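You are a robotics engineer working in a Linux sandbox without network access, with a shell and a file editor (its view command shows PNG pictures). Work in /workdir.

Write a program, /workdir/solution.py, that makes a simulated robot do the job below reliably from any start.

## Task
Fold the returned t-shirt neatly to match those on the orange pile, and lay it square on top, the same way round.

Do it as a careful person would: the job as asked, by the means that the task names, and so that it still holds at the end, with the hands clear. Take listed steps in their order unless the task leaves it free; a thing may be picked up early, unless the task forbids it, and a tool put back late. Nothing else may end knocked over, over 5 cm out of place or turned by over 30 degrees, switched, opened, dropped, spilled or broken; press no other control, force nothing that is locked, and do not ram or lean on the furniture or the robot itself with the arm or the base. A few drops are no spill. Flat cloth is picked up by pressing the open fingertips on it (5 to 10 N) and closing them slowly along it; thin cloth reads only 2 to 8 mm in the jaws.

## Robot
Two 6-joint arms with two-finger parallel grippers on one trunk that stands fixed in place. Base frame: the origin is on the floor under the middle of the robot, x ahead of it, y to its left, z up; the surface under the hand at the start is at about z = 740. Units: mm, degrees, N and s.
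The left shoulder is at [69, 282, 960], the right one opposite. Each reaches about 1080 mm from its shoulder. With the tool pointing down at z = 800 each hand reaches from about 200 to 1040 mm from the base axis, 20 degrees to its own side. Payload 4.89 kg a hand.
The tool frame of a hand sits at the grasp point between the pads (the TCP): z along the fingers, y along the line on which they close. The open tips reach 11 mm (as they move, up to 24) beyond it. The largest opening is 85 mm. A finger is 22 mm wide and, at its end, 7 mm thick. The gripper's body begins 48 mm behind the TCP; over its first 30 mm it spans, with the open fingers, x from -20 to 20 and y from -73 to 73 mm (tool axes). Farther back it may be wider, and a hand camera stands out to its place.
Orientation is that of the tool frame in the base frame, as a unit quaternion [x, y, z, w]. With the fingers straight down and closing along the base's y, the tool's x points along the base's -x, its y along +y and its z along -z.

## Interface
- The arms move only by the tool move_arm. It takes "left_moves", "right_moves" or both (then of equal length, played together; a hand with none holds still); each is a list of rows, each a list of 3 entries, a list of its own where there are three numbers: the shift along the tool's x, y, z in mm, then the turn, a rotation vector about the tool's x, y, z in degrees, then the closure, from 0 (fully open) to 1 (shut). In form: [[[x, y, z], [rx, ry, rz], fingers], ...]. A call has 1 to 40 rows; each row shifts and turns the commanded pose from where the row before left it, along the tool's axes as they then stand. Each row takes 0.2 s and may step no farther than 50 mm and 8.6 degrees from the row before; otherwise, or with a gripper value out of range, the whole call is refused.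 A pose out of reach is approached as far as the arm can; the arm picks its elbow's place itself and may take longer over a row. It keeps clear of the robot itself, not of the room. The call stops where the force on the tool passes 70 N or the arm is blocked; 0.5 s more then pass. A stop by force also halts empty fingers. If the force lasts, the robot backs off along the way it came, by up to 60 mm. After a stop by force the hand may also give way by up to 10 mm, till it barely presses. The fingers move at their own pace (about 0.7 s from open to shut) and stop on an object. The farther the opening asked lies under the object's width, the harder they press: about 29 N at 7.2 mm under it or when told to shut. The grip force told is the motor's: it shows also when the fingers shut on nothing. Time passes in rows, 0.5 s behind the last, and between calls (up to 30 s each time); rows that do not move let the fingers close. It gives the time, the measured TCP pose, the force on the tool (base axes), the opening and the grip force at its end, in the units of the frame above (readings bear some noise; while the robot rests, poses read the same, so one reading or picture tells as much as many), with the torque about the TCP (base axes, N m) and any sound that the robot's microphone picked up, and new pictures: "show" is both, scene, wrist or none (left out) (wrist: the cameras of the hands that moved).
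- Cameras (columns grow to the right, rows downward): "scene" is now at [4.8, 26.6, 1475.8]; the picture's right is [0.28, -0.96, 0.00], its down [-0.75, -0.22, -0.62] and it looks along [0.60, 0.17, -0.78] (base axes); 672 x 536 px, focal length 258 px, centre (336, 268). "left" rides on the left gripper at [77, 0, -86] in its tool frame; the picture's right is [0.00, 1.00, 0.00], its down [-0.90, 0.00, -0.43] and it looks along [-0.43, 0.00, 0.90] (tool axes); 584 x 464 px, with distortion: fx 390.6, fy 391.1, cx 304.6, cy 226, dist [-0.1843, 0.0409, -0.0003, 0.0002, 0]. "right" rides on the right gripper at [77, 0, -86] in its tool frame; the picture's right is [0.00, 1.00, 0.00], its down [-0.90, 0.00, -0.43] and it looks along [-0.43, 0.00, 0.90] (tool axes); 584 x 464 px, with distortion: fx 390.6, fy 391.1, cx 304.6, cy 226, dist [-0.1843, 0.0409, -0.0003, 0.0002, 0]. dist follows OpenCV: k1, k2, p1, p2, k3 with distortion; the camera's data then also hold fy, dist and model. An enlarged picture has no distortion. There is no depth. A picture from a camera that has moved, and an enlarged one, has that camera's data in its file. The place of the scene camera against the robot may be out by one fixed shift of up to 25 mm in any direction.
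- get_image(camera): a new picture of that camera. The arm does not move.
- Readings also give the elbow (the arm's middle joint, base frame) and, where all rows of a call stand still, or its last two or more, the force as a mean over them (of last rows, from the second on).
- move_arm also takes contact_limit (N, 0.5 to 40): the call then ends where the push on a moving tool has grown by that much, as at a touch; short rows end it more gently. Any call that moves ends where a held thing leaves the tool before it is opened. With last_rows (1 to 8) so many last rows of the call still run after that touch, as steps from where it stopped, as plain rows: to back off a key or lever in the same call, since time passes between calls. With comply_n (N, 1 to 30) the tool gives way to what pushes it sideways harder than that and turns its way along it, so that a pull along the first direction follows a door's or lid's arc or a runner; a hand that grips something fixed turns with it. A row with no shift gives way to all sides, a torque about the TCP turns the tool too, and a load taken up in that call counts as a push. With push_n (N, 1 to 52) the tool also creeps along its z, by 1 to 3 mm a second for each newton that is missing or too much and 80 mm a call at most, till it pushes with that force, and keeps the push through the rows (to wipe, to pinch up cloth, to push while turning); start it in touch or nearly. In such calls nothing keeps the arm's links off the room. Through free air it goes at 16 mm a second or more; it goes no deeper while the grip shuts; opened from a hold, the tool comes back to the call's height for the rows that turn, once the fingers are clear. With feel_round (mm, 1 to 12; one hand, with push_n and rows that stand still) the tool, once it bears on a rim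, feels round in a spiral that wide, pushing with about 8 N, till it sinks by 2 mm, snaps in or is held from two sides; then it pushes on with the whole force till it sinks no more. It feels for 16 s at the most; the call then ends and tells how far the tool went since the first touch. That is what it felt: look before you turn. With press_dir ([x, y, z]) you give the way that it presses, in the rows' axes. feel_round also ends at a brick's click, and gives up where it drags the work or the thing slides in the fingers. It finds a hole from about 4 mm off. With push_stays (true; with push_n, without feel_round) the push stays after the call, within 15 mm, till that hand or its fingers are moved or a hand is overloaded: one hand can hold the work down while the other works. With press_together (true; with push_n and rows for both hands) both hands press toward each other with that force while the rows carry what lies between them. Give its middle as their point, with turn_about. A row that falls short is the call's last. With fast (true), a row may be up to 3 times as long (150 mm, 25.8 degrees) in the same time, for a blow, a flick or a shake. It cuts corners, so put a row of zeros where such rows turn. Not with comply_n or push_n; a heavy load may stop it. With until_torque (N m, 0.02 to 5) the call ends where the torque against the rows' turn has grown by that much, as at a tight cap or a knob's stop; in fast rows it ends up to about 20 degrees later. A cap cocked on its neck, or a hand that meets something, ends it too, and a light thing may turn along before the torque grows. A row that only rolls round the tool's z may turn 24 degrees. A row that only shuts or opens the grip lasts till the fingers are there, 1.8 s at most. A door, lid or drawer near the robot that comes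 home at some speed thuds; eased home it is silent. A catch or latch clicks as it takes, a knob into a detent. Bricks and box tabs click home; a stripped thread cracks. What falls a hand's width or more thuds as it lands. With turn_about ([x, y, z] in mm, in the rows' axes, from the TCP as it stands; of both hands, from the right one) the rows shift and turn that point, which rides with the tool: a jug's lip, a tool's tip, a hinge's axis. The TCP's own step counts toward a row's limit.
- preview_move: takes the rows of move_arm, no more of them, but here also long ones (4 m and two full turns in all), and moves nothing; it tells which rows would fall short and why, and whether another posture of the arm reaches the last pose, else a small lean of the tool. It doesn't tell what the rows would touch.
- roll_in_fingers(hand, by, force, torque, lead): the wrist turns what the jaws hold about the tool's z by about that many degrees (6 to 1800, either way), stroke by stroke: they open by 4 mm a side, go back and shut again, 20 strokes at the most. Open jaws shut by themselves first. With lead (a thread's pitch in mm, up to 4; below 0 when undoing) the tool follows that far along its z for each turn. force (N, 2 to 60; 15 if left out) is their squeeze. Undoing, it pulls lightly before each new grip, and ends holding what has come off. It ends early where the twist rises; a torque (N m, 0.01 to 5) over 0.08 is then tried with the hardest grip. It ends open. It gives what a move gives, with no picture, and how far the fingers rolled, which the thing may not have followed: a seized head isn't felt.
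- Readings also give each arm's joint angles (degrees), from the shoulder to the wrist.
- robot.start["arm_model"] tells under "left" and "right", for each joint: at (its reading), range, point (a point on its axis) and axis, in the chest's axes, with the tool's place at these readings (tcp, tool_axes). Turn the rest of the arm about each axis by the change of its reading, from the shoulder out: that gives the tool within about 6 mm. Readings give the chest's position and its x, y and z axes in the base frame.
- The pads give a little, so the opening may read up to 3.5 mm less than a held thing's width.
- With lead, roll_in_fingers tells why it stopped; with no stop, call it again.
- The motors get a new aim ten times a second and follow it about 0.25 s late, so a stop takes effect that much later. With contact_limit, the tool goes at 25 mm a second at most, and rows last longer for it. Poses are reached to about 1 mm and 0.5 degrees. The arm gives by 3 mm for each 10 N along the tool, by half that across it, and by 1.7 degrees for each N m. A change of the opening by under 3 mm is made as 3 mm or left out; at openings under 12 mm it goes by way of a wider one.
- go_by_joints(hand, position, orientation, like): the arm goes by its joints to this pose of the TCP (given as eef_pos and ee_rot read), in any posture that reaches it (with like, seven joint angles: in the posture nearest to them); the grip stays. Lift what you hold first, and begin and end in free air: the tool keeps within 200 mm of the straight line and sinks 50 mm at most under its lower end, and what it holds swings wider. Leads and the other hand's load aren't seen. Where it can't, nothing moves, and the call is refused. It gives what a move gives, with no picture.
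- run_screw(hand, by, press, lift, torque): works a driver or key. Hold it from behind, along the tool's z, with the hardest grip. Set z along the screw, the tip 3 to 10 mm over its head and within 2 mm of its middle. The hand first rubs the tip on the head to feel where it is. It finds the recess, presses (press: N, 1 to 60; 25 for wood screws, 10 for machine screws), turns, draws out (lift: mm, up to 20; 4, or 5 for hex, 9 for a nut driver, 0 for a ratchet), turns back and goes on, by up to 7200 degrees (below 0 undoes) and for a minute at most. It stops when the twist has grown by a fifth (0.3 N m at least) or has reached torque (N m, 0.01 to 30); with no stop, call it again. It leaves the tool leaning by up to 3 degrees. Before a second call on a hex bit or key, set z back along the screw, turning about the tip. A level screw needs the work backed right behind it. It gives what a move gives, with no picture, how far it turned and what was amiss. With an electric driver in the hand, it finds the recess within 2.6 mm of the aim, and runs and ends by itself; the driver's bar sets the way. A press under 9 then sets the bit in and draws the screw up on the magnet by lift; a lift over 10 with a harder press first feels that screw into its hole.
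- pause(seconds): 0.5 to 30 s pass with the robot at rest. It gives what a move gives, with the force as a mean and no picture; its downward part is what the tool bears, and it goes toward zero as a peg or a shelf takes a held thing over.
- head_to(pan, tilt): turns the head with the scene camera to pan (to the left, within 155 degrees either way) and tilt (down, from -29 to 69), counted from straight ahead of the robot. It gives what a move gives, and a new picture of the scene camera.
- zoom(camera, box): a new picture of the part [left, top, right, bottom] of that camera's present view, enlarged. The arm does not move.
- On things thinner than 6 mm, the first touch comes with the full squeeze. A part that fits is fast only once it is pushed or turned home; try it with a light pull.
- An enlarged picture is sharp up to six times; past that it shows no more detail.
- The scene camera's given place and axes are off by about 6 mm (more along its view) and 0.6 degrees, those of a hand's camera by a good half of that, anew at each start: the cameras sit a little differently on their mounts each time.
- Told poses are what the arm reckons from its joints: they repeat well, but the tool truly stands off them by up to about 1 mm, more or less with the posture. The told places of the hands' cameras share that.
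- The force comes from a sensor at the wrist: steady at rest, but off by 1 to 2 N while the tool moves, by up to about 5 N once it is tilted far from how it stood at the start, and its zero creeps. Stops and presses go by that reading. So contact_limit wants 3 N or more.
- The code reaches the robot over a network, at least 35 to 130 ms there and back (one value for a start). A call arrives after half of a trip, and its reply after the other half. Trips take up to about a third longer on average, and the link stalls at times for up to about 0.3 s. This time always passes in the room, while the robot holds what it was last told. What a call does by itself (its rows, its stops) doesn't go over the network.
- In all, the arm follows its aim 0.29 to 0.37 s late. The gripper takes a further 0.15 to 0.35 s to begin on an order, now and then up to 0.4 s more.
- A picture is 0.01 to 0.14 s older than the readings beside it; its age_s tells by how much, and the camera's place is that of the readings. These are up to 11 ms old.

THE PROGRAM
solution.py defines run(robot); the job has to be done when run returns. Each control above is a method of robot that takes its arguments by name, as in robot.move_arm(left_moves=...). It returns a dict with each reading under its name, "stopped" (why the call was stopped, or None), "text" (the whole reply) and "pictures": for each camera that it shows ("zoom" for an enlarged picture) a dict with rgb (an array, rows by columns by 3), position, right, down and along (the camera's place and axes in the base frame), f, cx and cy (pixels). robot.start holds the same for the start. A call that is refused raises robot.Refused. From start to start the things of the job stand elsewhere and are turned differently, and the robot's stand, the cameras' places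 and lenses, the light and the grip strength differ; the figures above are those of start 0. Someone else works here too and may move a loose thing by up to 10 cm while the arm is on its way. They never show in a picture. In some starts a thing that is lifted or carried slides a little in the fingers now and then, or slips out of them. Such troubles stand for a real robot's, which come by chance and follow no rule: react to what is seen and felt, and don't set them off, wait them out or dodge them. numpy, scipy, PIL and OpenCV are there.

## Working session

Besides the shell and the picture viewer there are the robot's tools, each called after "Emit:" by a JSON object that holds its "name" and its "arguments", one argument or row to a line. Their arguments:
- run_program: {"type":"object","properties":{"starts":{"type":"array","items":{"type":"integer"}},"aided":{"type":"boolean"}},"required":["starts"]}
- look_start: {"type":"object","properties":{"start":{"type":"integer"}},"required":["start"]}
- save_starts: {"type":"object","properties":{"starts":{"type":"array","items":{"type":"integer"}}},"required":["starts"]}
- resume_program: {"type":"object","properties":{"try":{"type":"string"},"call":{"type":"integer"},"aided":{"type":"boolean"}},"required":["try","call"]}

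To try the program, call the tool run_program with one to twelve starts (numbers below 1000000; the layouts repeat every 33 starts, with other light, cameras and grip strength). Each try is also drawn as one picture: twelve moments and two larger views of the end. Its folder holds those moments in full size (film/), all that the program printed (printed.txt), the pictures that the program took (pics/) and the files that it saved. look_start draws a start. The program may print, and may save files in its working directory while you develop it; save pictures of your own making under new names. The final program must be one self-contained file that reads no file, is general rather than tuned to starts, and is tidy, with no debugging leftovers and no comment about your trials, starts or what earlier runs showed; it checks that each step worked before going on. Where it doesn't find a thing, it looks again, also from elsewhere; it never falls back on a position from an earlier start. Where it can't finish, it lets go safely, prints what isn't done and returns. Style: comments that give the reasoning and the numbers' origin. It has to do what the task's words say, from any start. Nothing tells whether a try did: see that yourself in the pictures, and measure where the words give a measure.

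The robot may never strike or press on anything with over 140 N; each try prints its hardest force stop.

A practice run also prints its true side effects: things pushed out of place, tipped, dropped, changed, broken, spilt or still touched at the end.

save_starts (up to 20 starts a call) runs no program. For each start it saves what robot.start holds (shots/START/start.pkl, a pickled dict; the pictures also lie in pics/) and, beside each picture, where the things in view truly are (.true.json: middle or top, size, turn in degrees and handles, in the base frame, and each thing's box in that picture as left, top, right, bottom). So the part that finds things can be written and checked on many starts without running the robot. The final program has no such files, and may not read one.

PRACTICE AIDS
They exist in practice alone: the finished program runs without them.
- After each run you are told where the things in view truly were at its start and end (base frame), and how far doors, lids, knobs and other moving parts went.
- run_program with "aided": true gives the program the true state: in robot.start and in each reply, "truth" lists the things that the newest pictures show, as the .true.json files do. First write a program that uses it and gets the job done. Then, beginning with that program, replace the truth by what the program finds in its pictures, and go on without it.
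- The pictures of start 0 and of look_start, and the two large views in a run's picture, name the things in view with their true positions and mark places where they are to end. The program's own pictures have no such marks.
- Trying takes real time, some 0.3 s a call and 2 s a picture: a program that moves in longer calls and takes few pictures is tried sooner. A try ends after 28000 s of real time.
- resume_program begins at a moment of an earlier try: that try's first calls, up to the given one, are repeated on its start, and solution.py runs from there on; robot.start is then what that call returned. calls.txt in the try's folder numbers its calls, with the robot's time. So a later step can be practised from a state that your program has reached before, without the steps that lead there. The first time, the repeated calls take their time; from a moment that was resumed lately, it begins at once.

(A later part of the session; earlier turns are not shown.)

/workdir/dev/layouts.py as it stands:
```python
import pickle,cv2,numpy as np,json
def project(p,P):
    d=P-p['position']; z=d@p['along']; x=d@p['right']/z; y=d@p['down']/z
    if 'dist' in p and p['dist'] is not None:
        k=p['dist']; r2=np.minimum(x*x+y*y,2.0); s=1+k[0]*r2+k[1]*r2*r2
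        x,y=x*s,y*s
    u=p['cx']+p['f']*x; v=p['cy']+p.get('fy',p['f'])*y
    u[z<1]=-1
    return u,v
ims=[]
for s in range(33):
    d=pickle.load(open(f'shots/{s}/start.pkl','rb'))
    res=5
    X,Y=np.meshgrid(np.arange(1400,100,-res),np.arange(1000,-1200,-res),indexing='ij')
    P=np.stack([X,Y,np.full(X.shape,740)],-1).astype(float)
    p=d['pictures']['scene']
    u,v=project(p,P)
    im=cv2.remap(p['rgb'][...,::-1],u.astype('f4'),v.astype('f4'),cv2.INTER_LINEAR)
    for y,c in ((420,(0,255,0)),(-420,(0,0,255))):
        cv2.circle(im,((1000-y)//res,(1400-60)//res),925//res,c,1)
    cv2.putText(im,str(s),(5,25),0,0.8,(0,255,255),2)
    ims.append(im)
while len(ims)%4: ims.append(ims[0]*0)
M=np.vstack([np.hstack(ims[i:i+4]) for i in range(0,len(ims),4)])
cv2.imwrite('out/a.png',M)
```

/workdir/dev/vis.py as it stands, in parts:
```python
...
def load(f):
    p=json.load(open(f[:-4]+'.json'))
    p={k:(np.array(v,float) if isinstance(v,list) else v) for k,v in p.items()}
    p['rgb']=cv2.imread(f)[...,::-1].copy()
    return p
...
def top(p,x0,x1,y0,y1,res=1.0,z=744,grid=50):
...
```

View /workdir/out/a.png

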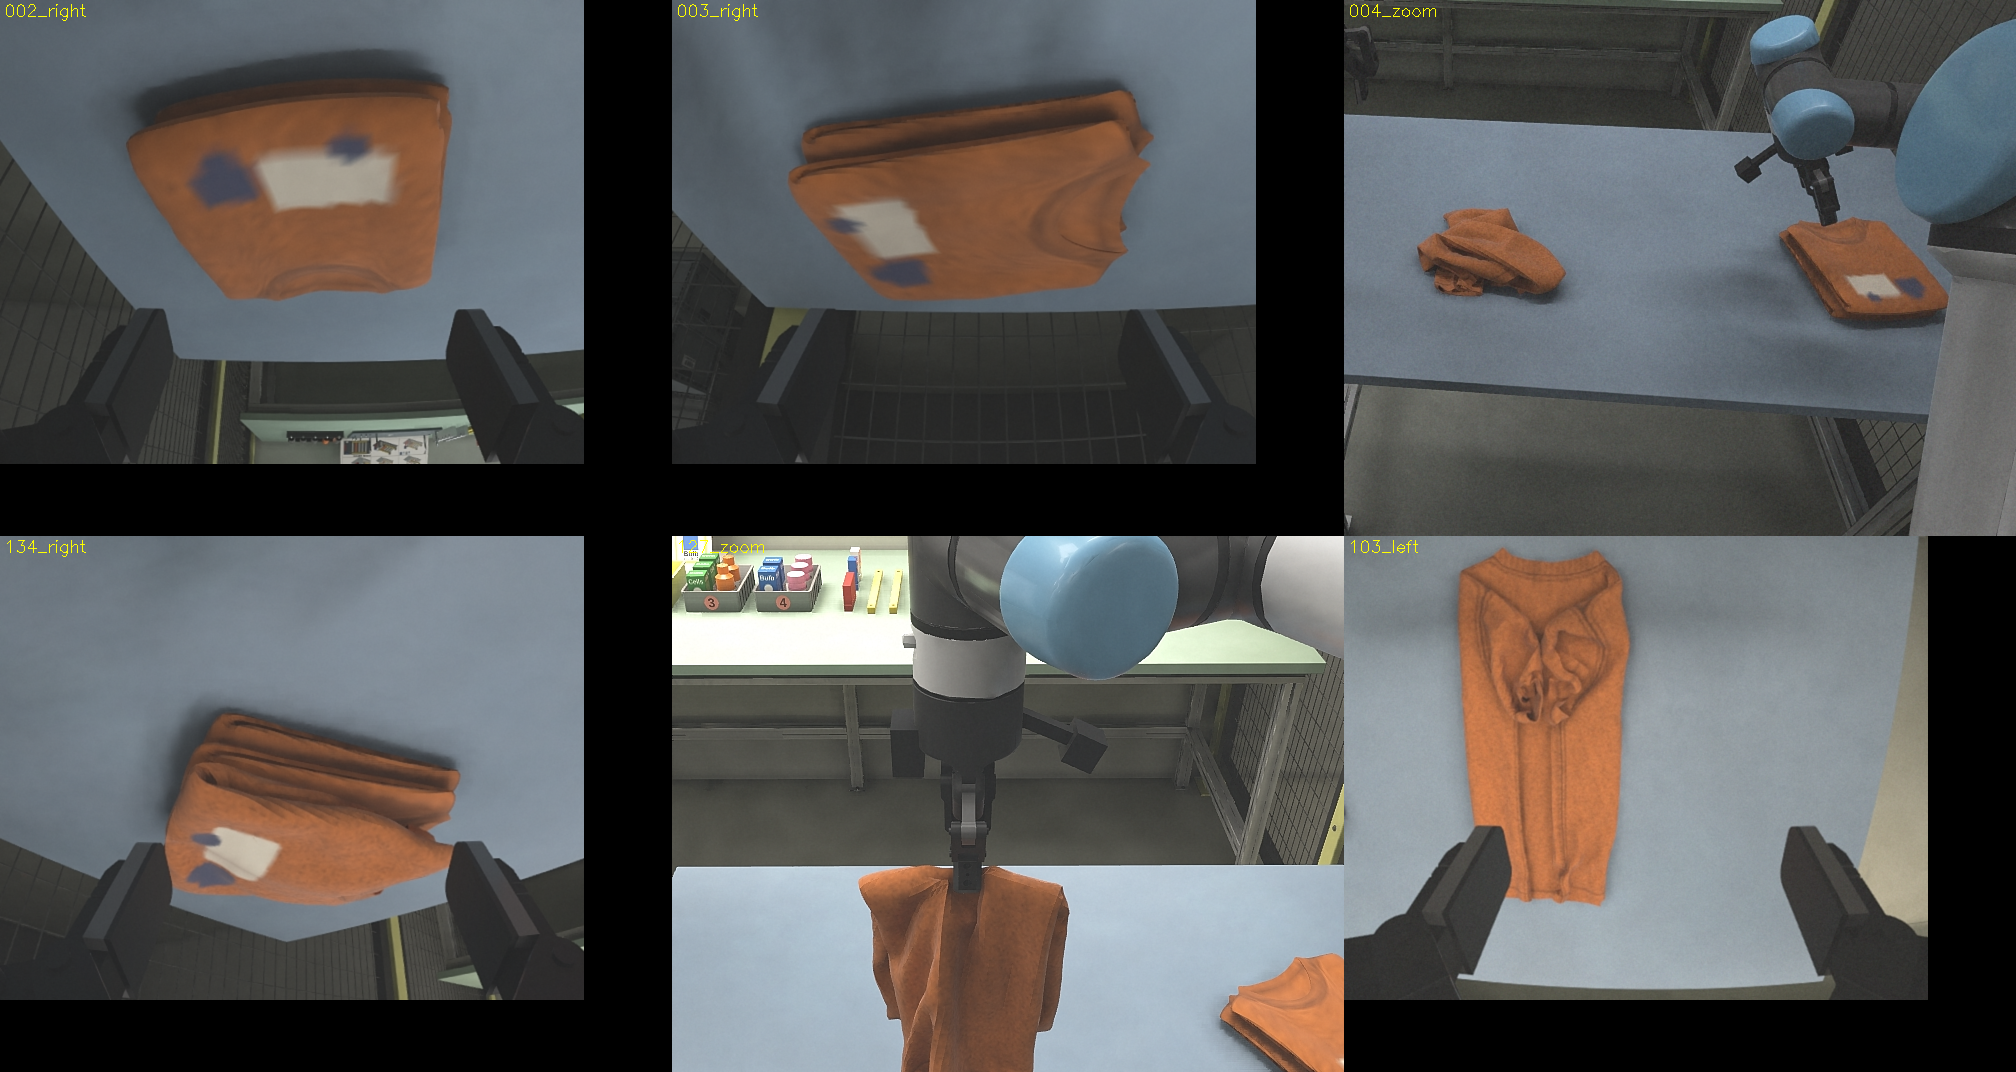

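```bash
cd /workdir; python3 dev/layouts.py; python3 - <<'E'
import pickle,json,glob
for s in range(33):
    d=pickle.load(open(f'shots/{s}/start.pkl','rb'))
    T={}
    for f in glob.glob(f'shots/{s}/pics/*.true.json'):
        for t in json.load(open(f))['things']: T.setdefault(t['name'],t)
    print(s, d['head pan, tilt'] if 'head pan, tilt' in d else '', [ (n[:12],t.get('centre'),t.get('yaw')) for n,t in T.items()], d['left_eef_pos'], d['right_eef_pos'])
print(d.keys())
E
```

```text
0 [16.3, 51.6] [('returned t-s', [566.0, 115.0, 762.0], None)] [516.1, 314.1, 1075.4] [551.3, -101.0, 1100.8]
1 [17.8, 48.7] [('returned t-s', [812.0, 62.0, 762.0], None)] [519.9, 307.8, 1073.7] [672.7, -223.0, 1041.5]
2 [4.9, 44.1] [('returned t-s', [757.0, 44.0, 762.0], None), ('folded orang', [779.0, -575.0, 771.0], -80.0)] [569.4, 284.4, 1013.7] [675.9, -234.1, 1026.7]
3 [-9.1, 48.4] [('returned t-s', [587.0, -184.0, 762.0], None), ('folded orang', [598.0, -839.0, 771.0], -100.0)] [556.6, 65.4, 1093.1] [566.8, -545.9, 1010.2]
4 [-7.1, 48.6] [('returned t-s', [667.0, -37.0, 762.0], None)] [670.8, 251.0, 1029.2] [531.2, -178.2, 1068.5]
5 [6.5, 46.2] [('returned t-s', [702.0, 58.0, 762.0], None)] [704.6, 344.3, 1020.4] [537.6, -158.9, 1072.1]
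6 [-4.8, 37.7] [('returned t-s', [725.0, -110.0, 762.0], None)] [590.4, 229.4, 1007.0] [575.6, -341.5, 1058.7]
7 [22.4, 41.5] [('returned t-s', [663.0, 44.0, 762.0], None), ('folded orang', [695.0, -441.0, 771.0], -62.0)] [493.5, 339.0, 1021.8] [537.0, -159.1, 1054.0]
8 [13.1, 40.2] [('returned t-s', [677.0, 117.0, 762.0], None)] [502.0, 249.6, 1045.3] [639.5, -112.7, 1012.0]
9 [-25.6, 46.3] [('returned t-s', [567.0, -223.0, 762.0], None)] [598.5, 52.4, 1021.8] [475.0, -545.0, 1082.4]
10 [-11.5, 47.4] [('returned t-s', [684.0, -24.0, 762.0], None)] [547.9, 120.0, 1066.2] [556.8, -304.7, 1083.0]
11 [-3.5, 45.8] [('returned t-s', [742.0, 16.0, 762.0], None), ('folded orang', [786.0, -564.0, 771.0], -61.0)] [642.2, 327.9, 1073.2] [640.1, -320.1, 1038.6]
12 [-11.5, 40.6] [('returned t-s', [844.0, -78.0, 762.0], None)] [543.1, 138.4, 1027.5] [542.1, -323.4, 1099.9]
13 [8.5, 48.8] [('returned t-s', [644.0, 65.0, 762.0], None), ('folded orang', [695.0, -473.0, 771.0], -85.0)] [641.1, 382.5, 1072.1] [670.9, -292.7, 1007.2]
14 [-8.5, 45.3] [('returned t-s', [710.0, -101.0, 762.0], None)] [638.8, 248.7, 1098.2] [701.9, -301.2, 997.3]
15 [-15.5, 42.6] [('returned t-s', [828.0, -218.0, 762.0], None)] [553.7, 84.7, 1097.2] [540.7, -331.4, 1090.3]
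16 [17.2, 55.5] [('returned t-s', [500.0, 118.0, 762.0], None), ('folded orang', [555.0, -369.0, 771.0], -118.0)] [539.0, 480.4, 993.4] [557.1, -64.4, 1079.6]
17 [-3.3, 52.9] [('returned t-s', [548.0, -36.0, 762.0], None)] [621.1, 288.4, 1042.9] [561.9, -220.0, 1045.4]
18 [-12.6, 50.1] [('returned t-s', [638.0, -89.0, 762.0], None), ('folded orang', [675.0, -618.0, 771.0], -103.0)] [541.7, 143.2, 1039.0] [606.9, -346.2, 1058.8]
19 [0.4, 52.0] [('returned t-s', [573.0, -41.0, 762.0], None), ('folded orang', [504.0, -644.0, 771.0], -121.0)] [535.1, 167.3, 1086.2] [689.7, -339.8, 996.3]
20 [-7.0, 45.6] [('returned t-s', [748.0, -8.0, 762.0], None)] [487.4, 276.7, 1084.1] [526.8, -191.6, 1069.6]
21 [5.8, 51.5] [('returned t-s', [578.0, 50.0, 762.0], None)] [532.8, 270.8, 1077.6] [526.8, -192.4, 1055.4]
22 [-15.4, 45.6] [('returned t-s', [724.0, -138.0, 762.0], None), ('folded orang', [670.0, -655.0, 771.0], -98.0)] [538.6, 154.8, 1056.7] [548.9, -329.0, 1024.7]
23 [-11.5, 48.3] [('returned t-s', [646.0, -111.0, 762.0], None)] [545.8, 126.3, 1032.1] [586.7, -242.4, 1033.4]
24 [-2.8, 37.7] [('returned t-s', [662.0, 83.0, 762.0], None)] [650.2, 369.5, 1018.4] [540.6, -147.3, 1101.8]
25 [0.4, 48.8] [('returned t-s', [625.0, -7.0, 762.0], None)] [661.0, 324.2, 1009.6] [525.3, -194.9, 1035.3]
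26 [-4.5, 48.6] [('returned t-s', [642.0, -41.0, 762.0], None), ('folded orang', [575.0, -646.0, 771.0], -97.0)] [594.5, 180.9, 1073.3] [674.2, -316.0, 1008.6]
27 [-3.0, 48.2] [('returned t-s', [660.0, -48.0, 762.0], None)] [500.8, 251.9, 1085.1] [569.8, -306.2, 997.6]
28 [-6.9, 49.0] [('returned t-s', [622.0, -121.0, 762.0], None), ('folded orang', [690.0, -640.0, 771.0], -99.0)] [622.8, 251.1, 1007.1] [623.0, -349.4, 1065.2]
29 [-9.6, 40.0] [('returned t-s', [684.0, 23.0, 762.0], None), ('folded orang', [641.0, -667.0, 771.0], -117.0)] [567.4, 176.9, 1023.5] [724.2, -333.5, 995.0]
30 [-10.5, 35.0] [('returned t-s', [710.0, 68.0, 762.0], None), ('folded orang', [647.0, -480.0, 771.0], -84.0)] [590.9, 313.9, 1089.2] [537.4, -159.1, 1053.6]
31 [2.1, 44.2] [('returned t-s', [732.0, 13.0, 762.0], None)] [623.1, 287.2, 1000.2] [617.3, -155.5, 1068.0]
32 [2.7, 43.8] [('returned t-s', [755.0, 49.0, 762.0], None)] [595.8, 280.6, 1021.6] [533.1, -173.2, 1067.0]
dict_keys(['stopped', 'text', 'time', 'left_eef_pos', 'left_ee_rot', 'left_wrist_force', 'left_torque', 'left_opening', 'left_grasp_force', 'left_joint angles', 'left_elbow', 'right_eef_pos', 'right_ee_rot', 'right_wrist_force', 'right_torque', 'right_opening', 'right_grasp_force', 'right_joint angles', 'right_elbow', 'chest position', 'chest axes', 'head pan, tilt', 'pictures', 'arm_model'])
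```

View /workdir/out/a.png

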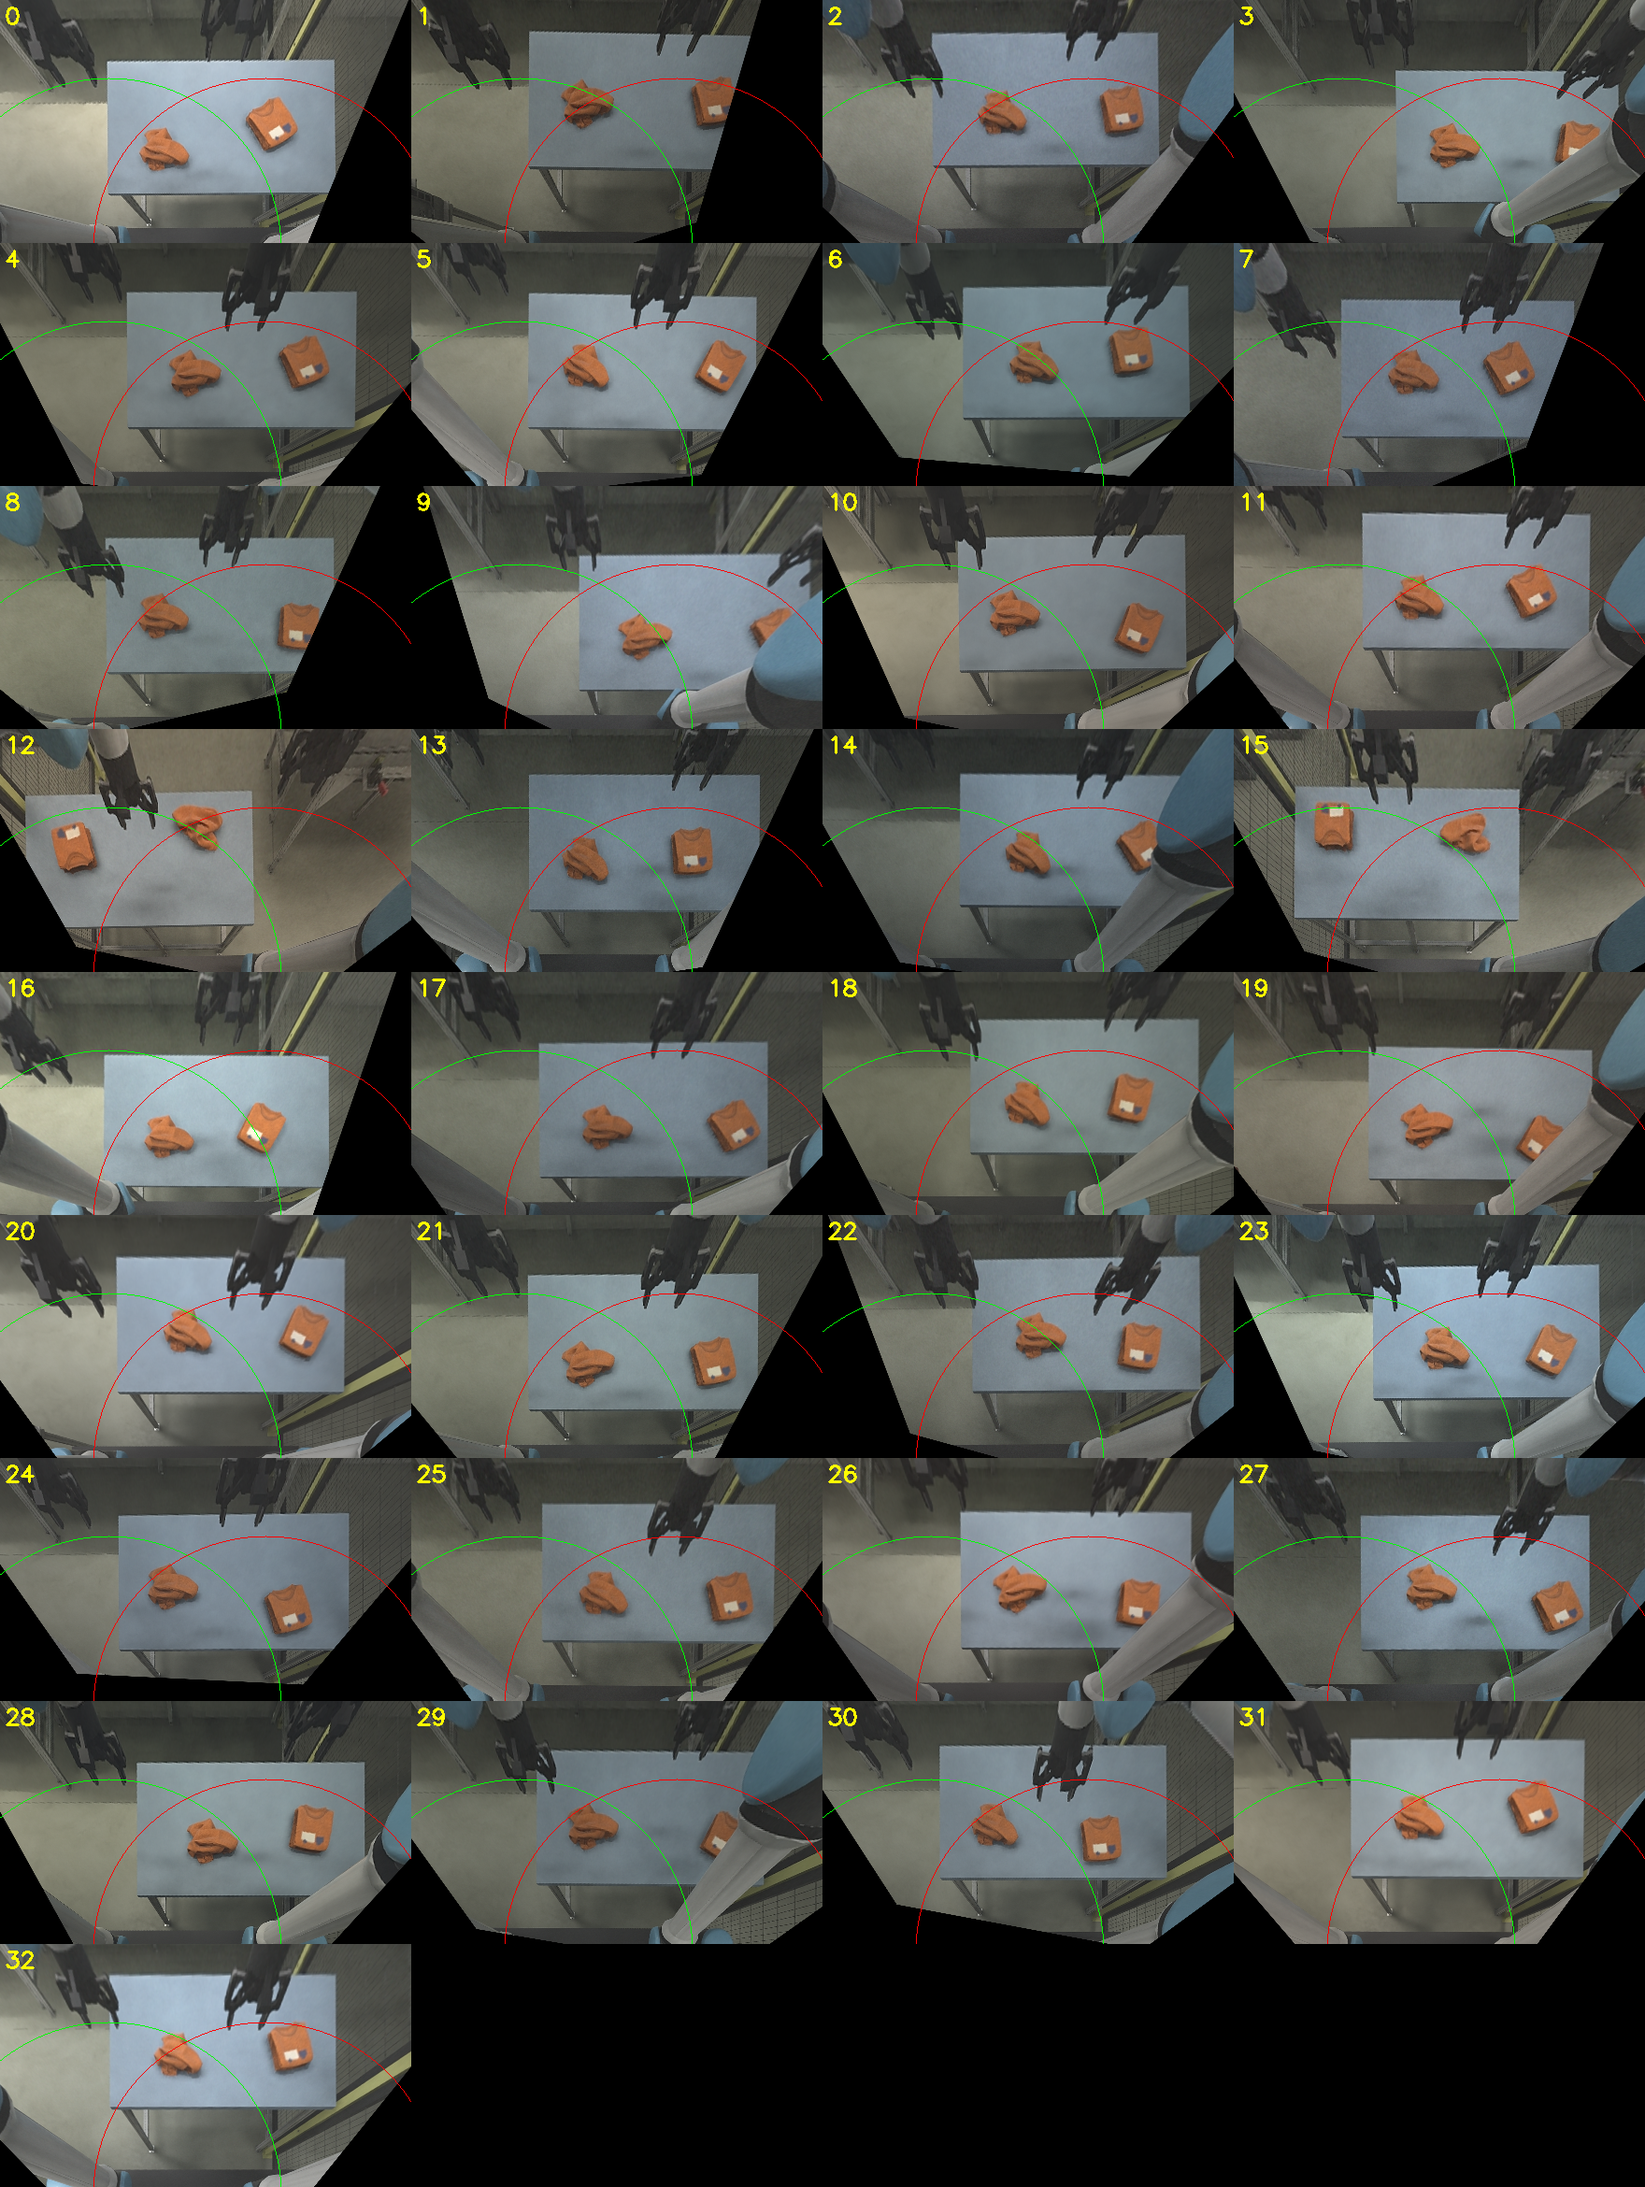

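```bash
cd /workdir; python3 - <<'E'
import pickle,cv2,numpy as np,sys
sys.path.insert(0,'dev')
from vis import project,top
d=pickle.load(open('shots/0/start.pkl','rb'))
print({k:(v if k!='rgb' else v.shape) for k,v in d['pictures']['left'].items()})
for h in ('left','right'):
    m=d['arm_model'][h]; print(m)
for s in range(0,36,5):
    d=pickle.load(open(f'shots/{s}/start.pkl','rb')); print(s,d['chest position'],[ (round(d['pictures'][c]['f']),d['pictures'][c]['rgb'].shape) for c in d['pictures']], d['arm_model']['left'][list(d['arm_model']['left'])[0]] if 0 else '')
ims=[]
for s in (0,7,16,12):
    d=pickle.load(open(f'shots/{s}/start.pkl','rb'))
    p=d['pictures']['scene']
    y0,y1=(-1900,300) if s!=12 else (-300,1900)
    ims.append(np.vstack([top(p,200,2200,y0,y1,5,z,200) for z in (740,60)]))
cv2.imwrite('out/a.png',np.hstack(ims))
E
```

```text
{'position': array([ 439.3,  312.9, 1161. ]), 'right': array([-3.e-04,  1.e+00,  3.e-04]), 'down': array([9.030e-01, 1.000e-04, 4.298e-01]), 'along': array([ 4.298e-01,  4.000e-04, -9.030e-01]), 'f': 390.6, 'cx': 304.6, 'cy': 226.0, 'fy': 391.1, 'dist': array([-0.1843,  0.0409, -0.0003,  0.0002,  0.    ]), 'model': 'radial', 'age_s': 0.081, 'rgb': (464, 584, 3)}
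{'at': [-3.52, -5.05, 0.0, 104.71, 99.63, 90.03, -3.53], 'range': [[-170.0, 170.0], [-95.0, 112.0], [0.0, 0.0], [2.0, 164.0], [-66.0, 273.0], [-170.0, 170.0], [-175.0, 175.0]], 'point': [[60.0, 420.0, 0.0], [68.5, 282.3, 0.0], [68.5, 282.3, 0.0], [23.1, 410.7, 423.4], [408.8, 434.5, 357.5], [416.6, 307.7, 357.5], [516.4, 313.9, 257.5]], 'axis': [[0.0, 0.0, -1.0], [-0.0615, 0.9981, 0.0], [0.0, 0.0, 0.0], [-0.0615, 0.9981, 0.0], [0.0615, -0.9981, 0.0], [0.9981, 0.0615, -0.0006], [0.0006, -0.0004, 1.0]], 'slides': [False, False, False, False, False, False, False], 'tcp': [516.3, 314.0, 115.4], 'tool_axes': [[-1.0, 0.0001, 0.0006], [0.0001, 1.0, 0.0004], [-0.0006, 0.0004, -1.0]]}
{'at': [19.74, 10.74, 0.0, 84.35, 95.19, 89.93, 19.75], 'range': [[-170.0, 170.0], [-95.0, 112.0], [0.0, 0.0], [2.0, 164.0], [-66.0, 273.0], [-170.0, 170.0], [-175.0, 175.0]], 'point': [[60.0, -420.0, 0.0], [13.4, -290.1, 0.0], [13.4, -290.1, 0.0], [132.2, -386.7, 417.5], [499.7, -254.8, 382.7], [456.8, -135.3, 382.7], [551.1, -101.3, 282.9]], 'axis': [[0.0, 0.0, 1.0], [-0.3377, 0.9412, 0.0], [0.0, 0.0, 0.0], [-0.3377, 0.9412, 0.0], [0.3377, -0.9412, 0.0], [-0.9412, -0.3377, -0.0016], [0.0011, 0.0016, -1.0]], 'slides': [False, False, False, False, False, False, False], 'tcp': [551.2, -101.1, 140.8], 'tool_axes': [[-1.0, 0.0001, -0.0011], [0.0001, 1.0, 0.0016], [0.0011, 0.0016, -1.0]]}
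0 [-0.0, -0.1, 959.9] [(258, (536, 672, 3)), (391, (464, 584, 3)), (391, (464, 584, 3))] 
5 [0.0, 0.0, 960.1] [(347, (536, 672, 3)), (391, (464, 584, 3)), (391, (464, 584, 3))] 
10 [-0.0, -0.1, 960.0] [(318, (536, 672, 3)), (391, (464, 584, 3)), (391, (464, 584, 3))] 
15 [-0.0, 0.1, 959.9] [(257, (536, 672, 3)), (391, (464, 584, 3)), (391, (464, 584, 3))] 
20 [0.1, 0.0, 960.0] [(251, (536, 672, 3)), (391, (464, 584, 3)), (391, (464, 584, 3))] 
25 [-0.1, 0.1, 960.0] [(308, (536, 672, 3)), (391, (464, 584, 3)), (391, (464, 584, 3))] 
30 [-0.1, -0.1, 960.1] [(291, (536, 672, 3)), (391, (464, 584, 3)), (391, (464, 584, 3))] 
35 [-0.1, -0.0, 959.9] [(326, (536, 672, 3)), (391, (464, 584, 3)), (391, (464, 584, 3))] 
```

View /workdir/out/a.png

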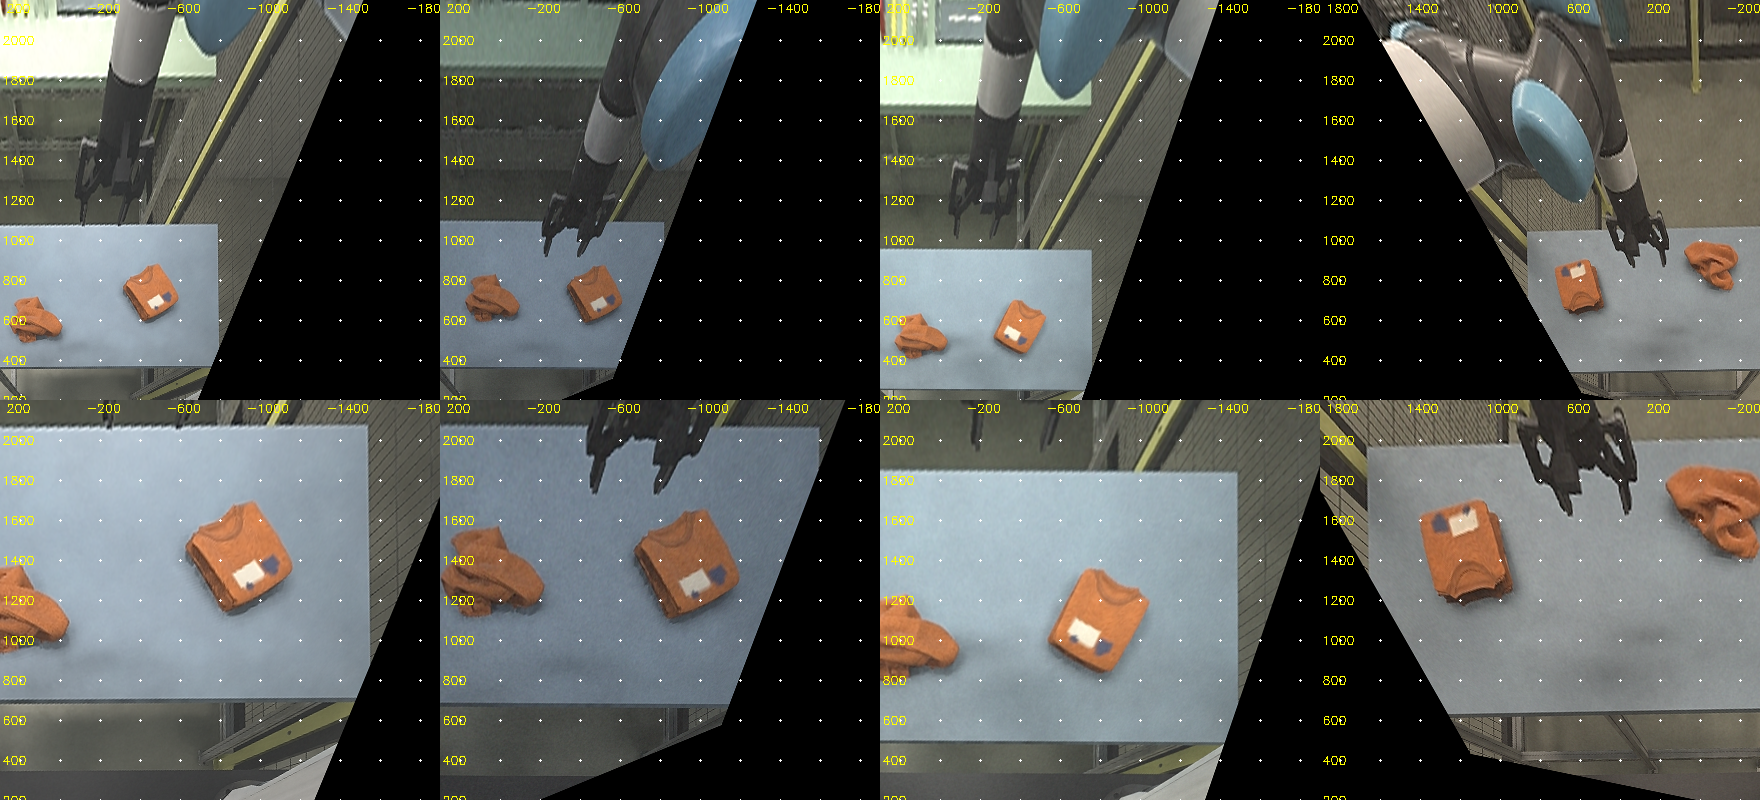

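```bash
cd /workdir; cat dev/e2.py dev/e3.py dev/e4.py; cat runs/010_start0/printed.txt | cut -c1-260 | head -40; tail -3 runs/012_start0/calls.txt
```

```text
def thing(T, name):
    return [t for t in T if t["name"].startswith(name)][0]
def run(robot):
    a = Arms(robot)
    sh = thing(a.truth, "returned")
    t0=time.time()
    nk = np.array(sh["neck"]); c=np.array(sh["centre"])
    p = nk + (c-nk)/np.linalg.norm(c-nk)*15
    print(sh)
    a.go(left=([p[0],p[1],800], down(), 0.4), right=([550,-300,1000],down()), show="wrist"); a.say("above"); print(time.time()-t0)
    r=a.go(left=([p[0],p[1],745],), step=10, contact_limit=5); a.say("touch"); print(r["text"]); print(time.time()-t0)
    r=a.go(left=(None,None,1.0), n=10, wait=2, push_n=7, show="wrist"); a.say("pinch"); print(r["text"]); print(time.time()-t0)
    a.sync()
    r=a.go(left=([p[0]-30,p[1],900],), step=25, show="both"); a.say("lift"); print(a.truth); print(time.time()-t0)
    r=a.go(left=([550,50,1290],), step=40, wait=5, show="both"); a.say("lift"); print(a.truth); print(time.time()-t0)
    robot.head_to(pan=0,tilt=40)
def run(robot):
    a = Arms(robot); a.grip["left"]=1.0
    a.go(left=([530,-20,1200],))
    a.go(left=([530,240,980],), step=35, show="scene")
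    t = shirt(a)
    h = min(t["own_corners"][:2], key=lambda p:p[1])
    pinch(a, {"right": (np.array(h[:2])+[0,12], down(90))}, show="wrist")
    a.go(left=(None,None,0.4), right=(a.pos["right"]+[0,0,100],), wait=2)
    a.say("released")
    a.go(left=([450,450,1050],), right=([520,-30,1380],down(45)), wait=4, show="both")
    a.say("hang"); t=shirt(a)
    a.go(right=([540,100,1310],down(45)))
    a.go(right=([540,-200,1050],down(45)), step=35, show="scene")
    t=shirt(a)
    a.go(left=([540,150,950],down(0,15)), show="both")
def run(robot):
    a = Arms(robot); a.grip["right"]=1.0
    t = shirt(a)
    h = t["own_corners"][3]
    pinch(a, {"left": (np.array(h[:2])+[3,-12], down(-90))})
    a.go(left=([560,200,1200],down(-90)), right=([560,-270,1200],down(90)), wait=3, show="scene")
    a.say("hang"); t=shirt(a)
    a.go(left=([700,200,1030],), right=([700,-270,1030],))
    a.go(left=([450,200,780],), right=([450,-270,780],), step=35, show="scene")
    t=shirt(a)
    a.go(left=(None,None,0.4), wait=3)
    a.go(left=([560,150,1050],down(0,10)), show="both")
    t=shirt(a)
touch right t=82.4 l [504.8, 149.2, 786.4] cmd [505.  150.  786.2] F[0.1, -0.7, 0.6] open 45.2 gf 0.1 | r [697.3, -43.5, 765.6] cmd [697.3 -43.5 765.6] F[0.3, -0.7, 3.3] open 45.6 gf 0.1 |
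touch left t=84.4 l [505.2, 149.0, 765.5] cmd [505.2 149.  765.5] F[0.3, -0.2, 2.8] open 45.2 gf 0.0 | r [697.0, -43.5, 766.1] cmd [697.3 -43.5 765.6] F[0.6, -0.2, 1.8] open 45.2 gf 0.1 |
pinched t=91.5 l [505.7, 148.9, 767.9] cmd [505.5 149.  767. ] F[0.4, -0.6, 4.9] open 5.1 gf 3.3 | r [697.0, -43.2, 768.3] cmd [697.3 -43.2 767.1] F[-0.8, -0.2, 3.3] open 6.6 gf 4.0 |
hang t=96.2 l [597.9, 112.1, 1180.0] cmd [ 600.  112. 1180.] F[-0.1, -0.5, -0.6] open 3.1 gf 28.9 | r [600.1, -151.7, 1180.3] cmd [ 600. -152. 1180.] F[-0.1, -0.7, 0.5] open 2.3 gf 29.3 |
TRUTH {'own_corners': [[560.0, 161.0, 861.0], [566.0, -143.0, 823.0], [583.0, -208.0, 1097.0], [597.0, 182.0, 1140.0]], 'neck': [659.0, -15.0, 1122.0], 'lies_open': 0.22, 'top_z': 1176.0}
TRUTH {'own_corners': [[744.0, 157.0, 753.0], [789.0, -141.0, 752.0], [519.0, -225.0, 745.0], [463.0, 181.0, 756.0]], 'neck': [527.0, -15.0, 747.0], 'lies_open': 0.7, 'top_z': 782.0}
touch left t=114.9 l [725.5, 149.7, 764.8] cmd [725.5 149.7 764.8] F[-0.1, -0.8, 1.1] open 45.2 gf 0.5 | r [768.7, -137.8, 785.6] cmd [ 769.7 -138.3  785.9] F[0.1, -0.6, 0.1] open 45.2 gf 0.1 |
touch right t=116.8 l [725.5, 149.7, 765.1] cmd [725.5 149.7 764.8] F[0.3, -0.9, 0.7] open 45.2 gf 0.0 | r [769.0, -138.1, 765.8] cmd [ 769.  -138.1  765.8] F[0.7, -1.1, 2.9] open 45.2 gf 0.1 |
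pinched t=123.9 l [725.4, 149.4, 767.4] cmd [725.4 149.7 766.3] F[0.2, -3.9, 2.8] open 2.7 gf 28.7 | r [768.5, -137.0, 767.8] cmd [ 768.9 -138.1  767.3] F[0.2, 1.8, 2.6] open 3.5 gf 11.3 |
hang t=128.4 l [559.9, 115.9, 1229.7] cmd [ 560.   115.7 1230. ] F[0.7, -0.6, -0.3] open 2.7 gf 28.5 | r [561.9, -153.8, 1230.2] cmd [ 560.  -155.7 1230. ] F[-0.1, -0.4, -0.1] open 3.5 gf 11.7 |
TRUTH {'own_corners': [[572.0, 117.0, 1214.0], [579.0, -155.0, 1209.0], [566.0, -198.0, 902.0], [559.0, 115.0, 897.0]], 'neck': [538.0, -2.0, 832.0], 'lies_open': 0.18, 'top_z': 1222.0}
TRUTH {'own_corners': [[851.0, 134.0, 748.0], [854.0, -171.0, 751.0], [562.0, -197.0, 741.0], [550.0, 141.0, 741.0]], 'neck': [432.0, -4.0, 742.0], 'lies_open': 0.9, 'top_z': 777.0}
96 231.6 s move_arm
97 235.1 s move_arm
98 237.9 s move_arm
```

```bash
mkdir -p /workdir/src; cd /workdir; cat > src/00_head.py <<'E'
"""Fold the returned t-shirt and lay it on the pile.

Units are mm, degrees and N. Places are (x, y) in the base frame; heights count from the table.
"""
import cv2
import numpy as np
from scipy import ndimage, optimize
from scipy.spatial.transform import Rotation

HANDS = ("left", "right")
SIDE = {"left": 1, "right": -1}
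OTHER = {"left": "right", "right": "left"}
TABLE_Z = 740.0


class Setback(Exception):
    """A step did not work. The shirt is looked at afresh and taken up again."""


class GiveUp(Exception):
    """The job cannot be finished."""


def vec(*values):
    return np.array(values, float)


def norm(v):
    return float(np.linalg.norm(v))


def unit(v):
    return np.asarray(v, float) / max(norm(v), 1e-9)


def heading(v):
    return float(np.degrees(np.arctan2(v[1], v[0])))


def towards(angle):
    return vec(np.cos(np.radians(angle)), np.sin(np.radians(angle)))


def left_of(v):
    return vec(-v[1], v[0])


def wrap(angle):
    return (angle + 180) % 360 - 180

E
cat > src/10_arms.py <<'E'

# ---------------------------------------------------------------- arms

TIP = 22.0  # nearly shut fingertips reach this far beyond the TCP
FINGERS_DOWN = Rotation.from_quat([0, 1, 0, 0])


def pose(place, height, yaw=0.0, lean=(0.0, 0.0)):
    """Where the fingertips are and how the hand stands.

    At yaw 0 the jaws close along y and the camera is on the robot's side. The lean is the
    level direction in which the fingers point, as long as their angle from the vertical.
    """
    return vec(place[0], place[1], height, yaw, lean[0], lean[1])


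def tool_frame(p):
    """TCP and tool rotation of a pose."""
    rotation = Rotation.from_rotvec([p[5], -p[4], 0], degrees=True)
    rotation = rotation * Rotation.from_euler("z", p[3], degrees=True) * FINGERS_DOWN
    return vec(p[0], p[1], TABLE_Z + p[2]) - rotation.apply([0, 0, TIP]), rotation


def arm_plane(hand, p):
    """Heading of the arm's plane, and the reach that is left over at this pose.

    The lengths are those of robot.start["arm_model"]: first axis through (60, +-420, 960),
    upper arm and forearm 817 together, wrist offsets 133.3 and 99.7, and 242 on to the TCP.
    """
    side = SIDE[hand]
    tcp, rotation = tool_frame(p)
    fingers = rotation.apply([0, 0, 1])
    wrist = tcp - 242 * fingers - vec(60, 420 * side, 960)
    angle = heading(wrist) + side * np.degrees(np.arcsin(min(1.0, 133.3 / norm(wrist[:2]))))
    normal = np.append(-left_of(towards(angle)), 0)
    forearm_end = wrist - 99.7 * unit(np.cross(normal, fingers))
    return angle, 817 - norm(forearm_end - normal * (forearm_end @ normal))


def in_reach(hand, p):
    """Reachable with a little to spare: a fully stretched arm is slow and inexact."""
    return arm_plane(hand, p)[1] >= 10


def leaned_into_reach(hand, p):
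    """The pose with the least added outward lean that the arm reaches."""
    if in_reach(hand, p):
        return p
    outward = pose((0, 0), 0, 0, towards(arm_plane(hand, p)[0]))
    for angle in range(1, 80):
        if in_reach(hand, p + angle * outward):
            return p + angle * outward
    raise Setback("a place is out of reach")


class Arms:
    """Moves the hands through absolute poses, which move_arm wants as relative rows."""

    def __init__(self, robot):
        self.robot = robot
        self.reading = robot.start
        self.opening = {hand: 85.0 for hand in HANDS}
        self.holding = set()
        self.pose = {}  # as wished, before any lean that the reach adds
        self.aim = {}   # as last commanded
        for hand in HANDS:
            self.adopt(hand)

    def measured(self, hand):
        return (vec(*self.reading[hand + "_eef_pos"]),
                Rotation.from_quat(self.reading[hand + "_ee_rot"]))

    def adopt(self, hand):
        """Go on from where the hand really is, as the robot does after a move that fell short."""
        tcp, rotation = self.aim[hand] = self.measured(hand)
        fingers = rotation.apply([0, 0, 1])
        lean = unit(fingers[:2]) * np.degrees(np.arccos(np.clip(-fingers[2], -1, 1)))
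        upright = Rotation.from_rotvec([-lean[1], lean[0], 0], degrees=True) * rotation
        tip = tcp + TIP * fingers
        self.pose[hand] = pose(tip, tip[2] - TABLE_Z, 0, lean)
        plane = arm_plane(hand, self.pose[hand])[0]
        self.pose[hand][3] = plane + wrap(heading(upright.apply([0, 1, 0])) - 90 - plane)

    def place(self, hand):
        return self.pose[hand][:2].copy()

    def at_height(self, hand, height):
        p = self.pose[hand].copy()
        p[2] = height
        return p

    def rows_along(self, paths, step):
        """Cut the hands' paths into equally many frames, none too far from the one before."""
        frames = {hand: [] for hand in paths}
        begin = {hand: self.pose[hand] for hand in paths}
        for i in range(max(map(len, paths.values()))):
            end = {hand: path[min(i, len(path) - 1)] for hand, path in paths.items()}
            count, excess = 0, 1.0
            while excess >= 1:
                count = max(count + 1, int(count * excess))
                if count > 200:
                    raise Setback("the arm finds no smooth way")
                part, excess = {}, 0.0
                for hand in paths:
                    wishes = np.linspace(begin[hand], end[hand], count + 1)[1:]
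                    part[hand] = [(p, *tool_frame(leaned_into_reach(hand, p))) for p in wishes]
                    tcp, rotation = frames[hand][-1][1:] if frames[hand] else self.aim[hand]
                    for _, next_tcp, next_rotation in part[hand]:
                        turn = np.degrees((rotation.inv() * next_rotation).magnitude())
                        excess = max(excess, norm(next_tcp - tcp) / step, turn / 8.4)
                        tcp, rotation = next_tcp, next_rotation
            for hand in paths:
                frames[hand] += part[hand]
            begin = end
        return frames

    def move(self, paths, step=48, rest=0, opening=None, **options):
        """Play a pose, or a list of poses, for each hand named. Tells whether a touch ended it.

        step is the longest row in mm, so it sets the speed; rest adds rows that stand still.
        """
        paths = {hand: np.atleast_2d(path) for hand, path in paths.items()}
        frames = self.rows_along(paths, step)
        for hand in paths:
            frames[hand] += frames[hand][-1:] * rest
            if opening is not None:
                self.opening[hand] = opening
                self.holding.discard(hand)
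        for first in range(0, max(map(len, frames.values())), 40):
            if self.play({hand: f[first:first + 40] for hand, f in frames.items()}, options):
                return True
        return False

    def play(self, frames, options):
        moves = {}
        for hand in frames:
            rows = moves[hand + "_moves"] = []
            for self.pose[hand], tcp, rotation in frames[hand]:
                last_tcp, back = self.aim[hand][0], self.aim[hand][1].inv()
                rows.append([back.apply(tcp - last_tcp).tolist(),
                             (back * rotation).as_rotvec(degrees=True).tolist(),
                             1 - self.opening[hand] / 85])
                self.aim[hand] = tcp, rotation
        self.reading = self.robot.move_arm(**moves, **options)
        stop = self.reading["stopped"]
        touched = bool(stop) and "as much as was asked" in stop
        log_call(self, frames, stop)  #DBG
        astray = False
        for hand in frames:
            tcp, rotation = self.measured(hand)
            miss = norm(tcp - self.aim[hand][0])
            if touched:
                self.pose[hand] = self.nearest_on_path(frames[hand], tcp)
                self.aim[hand] = tcp, tool_frame(leaned_into_reach(hand, self.pose[hand]))[1]
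            elif stop or miss > 8 or (rotation.inv() * self.aim[hand][1]).magnitude() > 0.06:
                self.adopt(hand)
                astray = astray or miss > 20
        for hand in sorted(self.holding):
            if not self.has_cloth(hand):
                self.holding.discard(hand)
                raise Setback(f"the {hand} hand lost the cloth")
        if not touched and (stop or astray):
            raise Setback(f"a move fell short ({stop or 'blocked or out of reach'})")
        return touched

    @staticmethod
    def nearest_on_path(frames, tcp):
        wish, nearest_tcp, _ = min(frames, key=lambda frame: norm(frame[1] - tcp))
        return wish + np.append(tcp - nearest_tcp, (0, 0, 0))

    def has_cloth(self, hand):
        """Shut jaws read about 0 when empty, and 2 to 8 mm with cloth between them."""
        return self.reading[hand + "_opening"] > 0.9

    def pictures(self, cameras):
        return [self.robot.get_image(camera=camera)["pictures"][camera] for camera in cameras]

E
cat > src/20_vision.py <<'E'

# ---------------------------------------------------------------- seeing

CELL = 2.0  # side of a cell of the plan, which covers all that the arms reach
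PLAN_ORIGIN = vec(150, -1200)
PLAN = PLAN_ORIGIN + CELL * np.moveaxis(np.indices((550, 1200)), 0, -1)


def cell_of(places):
    return np.rint((np.asarray(places) - PLAN_ORIGIN) / CELL).astype(int)


def value_at(grid, places):
    cells = np.clip(cell_of(places), 0, np.array(grid.shape[:2]) - 1)
    return grid[cells[..., 0], cells[..., 1]]


def polygon_mask(corners):
    mask = np.zeros(PLAN.shape[:2], np.uint8)
    cv2.fillPoly(mask, [cell_of(corners)[:, ::-1].astype(np.int32)], 1)
    return mask > 0


def grown(mask, by):
    """The mask widened by so many mm all round, or narrowed if negative."""
    size = 2 * int(round(abs(by) / CELL)) + 1
    disc = cv2.getStructuringElement(cv2.MORPH_ELLIPSE, (size, size))
    return (cv2.dilate if by > 0 else cv2.erode)(mask.astype(np.uint8), disc) > 0


def area(mask):
    return float(mask.sum()) * CELL ** 2


def blobs(mask, least_area):
    """The connected parts of a mask, largest first."""
    labels, _ = ndimage.label(mask)
    sizes = np.bincount(labels.ravel())[1:] * CELL ** 2
    return [labels == i + 1 for i in np.argsort(-sizes) if sizes[i] >= least_area]


def to_pixels(picture, x, y):
    """Pixel coordinates of the rays (x, y, 1) in the camera's axes."""
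    if picture.get("dist") is not None:
        r2 = np.minimum(x * x + y * y, 2.0)
        stretch = 1 + picture["dist"][0] * r2 + picture["dist"][1] * r2 * r2
        x, y = x * stretch, y * stretch
    return picture["cx"] + picture["f"] * x, picture["cy"] + picture.get("fy", picture["f"]) * y


def unhidden_pixels(picture):
    """Which pixels show the room: a hand's camera also sees its own two fingers."""
    clear = np.ones(picture["rgb"].shape[:2], np.uint8)
    clear[:3] = clear[-3:] = clear[:, :3] = clear[:, -3:] = 0
    if "opening" in picture:
        inner = picture["opening"] / 2 - 5
        # Corners of a finger and its linkage in the tool frame, with 5 mm of margin.
        parts = ([(x, y, z) for x in (-16, 16) for y in (inner, inner + 20) for z in (-25, 27)],
                 [(x, y, z) for x in (-24, 24) for y, z in
                  ((inner, -10), (inner + 28, -10), (76, -35), (76, -60), (inner - 8, -60))])
        for part in parts:
            for side in (1, -1):
                x, y, z = (np.array(part) * (1, side, 1) - (77, 0, -86)).T
                depth = 0.90 * z - 0.43 * x
                u, v = to_pixels(picture, y / depth, (-0.90 * x - 0.43 * z) / depth)
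                cv2.fillConvexPoly(clear, cv2.convexHull(np.c_[u, v].astype(np.int32)), 0)
    return clear


def sample(picture, points):
    """The colours that a picture shows at these points in space, and where it shows them."""
    rays = (points - picture["position"]).astype(np.float32)
    depth = np.maximum(rays @ np.float32(picture["along"]), 1)
    u, v = to_pixels(picture, rays @ np.float32(picture["right"]) / depth,
                     rays @ np.float32(picture["down"]) / depth)
    u, v = u.astype(np.float32), v.astype(np.float32)
    smooth = cv2.GaussianBlur(picture["rgb"].astype(np.float32), (0, 0), 0.8)
    seen = cv2.remap(unhidden_pixels(picture), u, v, cv2.INTER_NEAREST) > 0
    return cv2.remap(smooth, u, v, cv2.INTER_LINEAR), seen & (depth > 1)


def redness(rgb):
    """About 0.24 on the orange cloth and under 0.05 on the table, the floor and the print."""
    return (rgb[..., 0] - rgb[..., 1]) / (rgb.sum(-1) + 15)


ORANGE = 0.10


class View:
    """Pictures laid out as one plan, true for things at the given height."""

    def __init__(self, pictures, height=3.0):
        self.pictures = pictures
        points = np.dstack([PLAN, np.full(PLAN.shape[:2], TABLE_Z + height)])
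        total = np.zeros(PLAN.shape[:2], np.float32)
        self.rgb = np.zeros(points.shape, np.float32)
        for picture in pictures:
            rgb, seen = sample(picture, points)
            # The steepest view errs least over thick cloth; dark grey is the other gripper.
            rays = points - picture["position"]
            weight = seen * (rays[..., 2] ** 2 / (rays ** 2).sum(-1)) ** 6
            weight[(rgb.max(-1) < 70) & (np.ptp(rgb, axis=-1) < 12)] *= 1e-3
            self.rgb += rgb * weight[..., None]
            total += weight
        self.seen = total > 0
        self.rgb[self.seen] /= total[self.seen, None]
        self.orange = grown(grown(redness(self.rgb) > ORANGE, -2), 2)
        self.cloth = ndimage.binary_fill_holes(self.orange)

E
```

```text
(no output)
```

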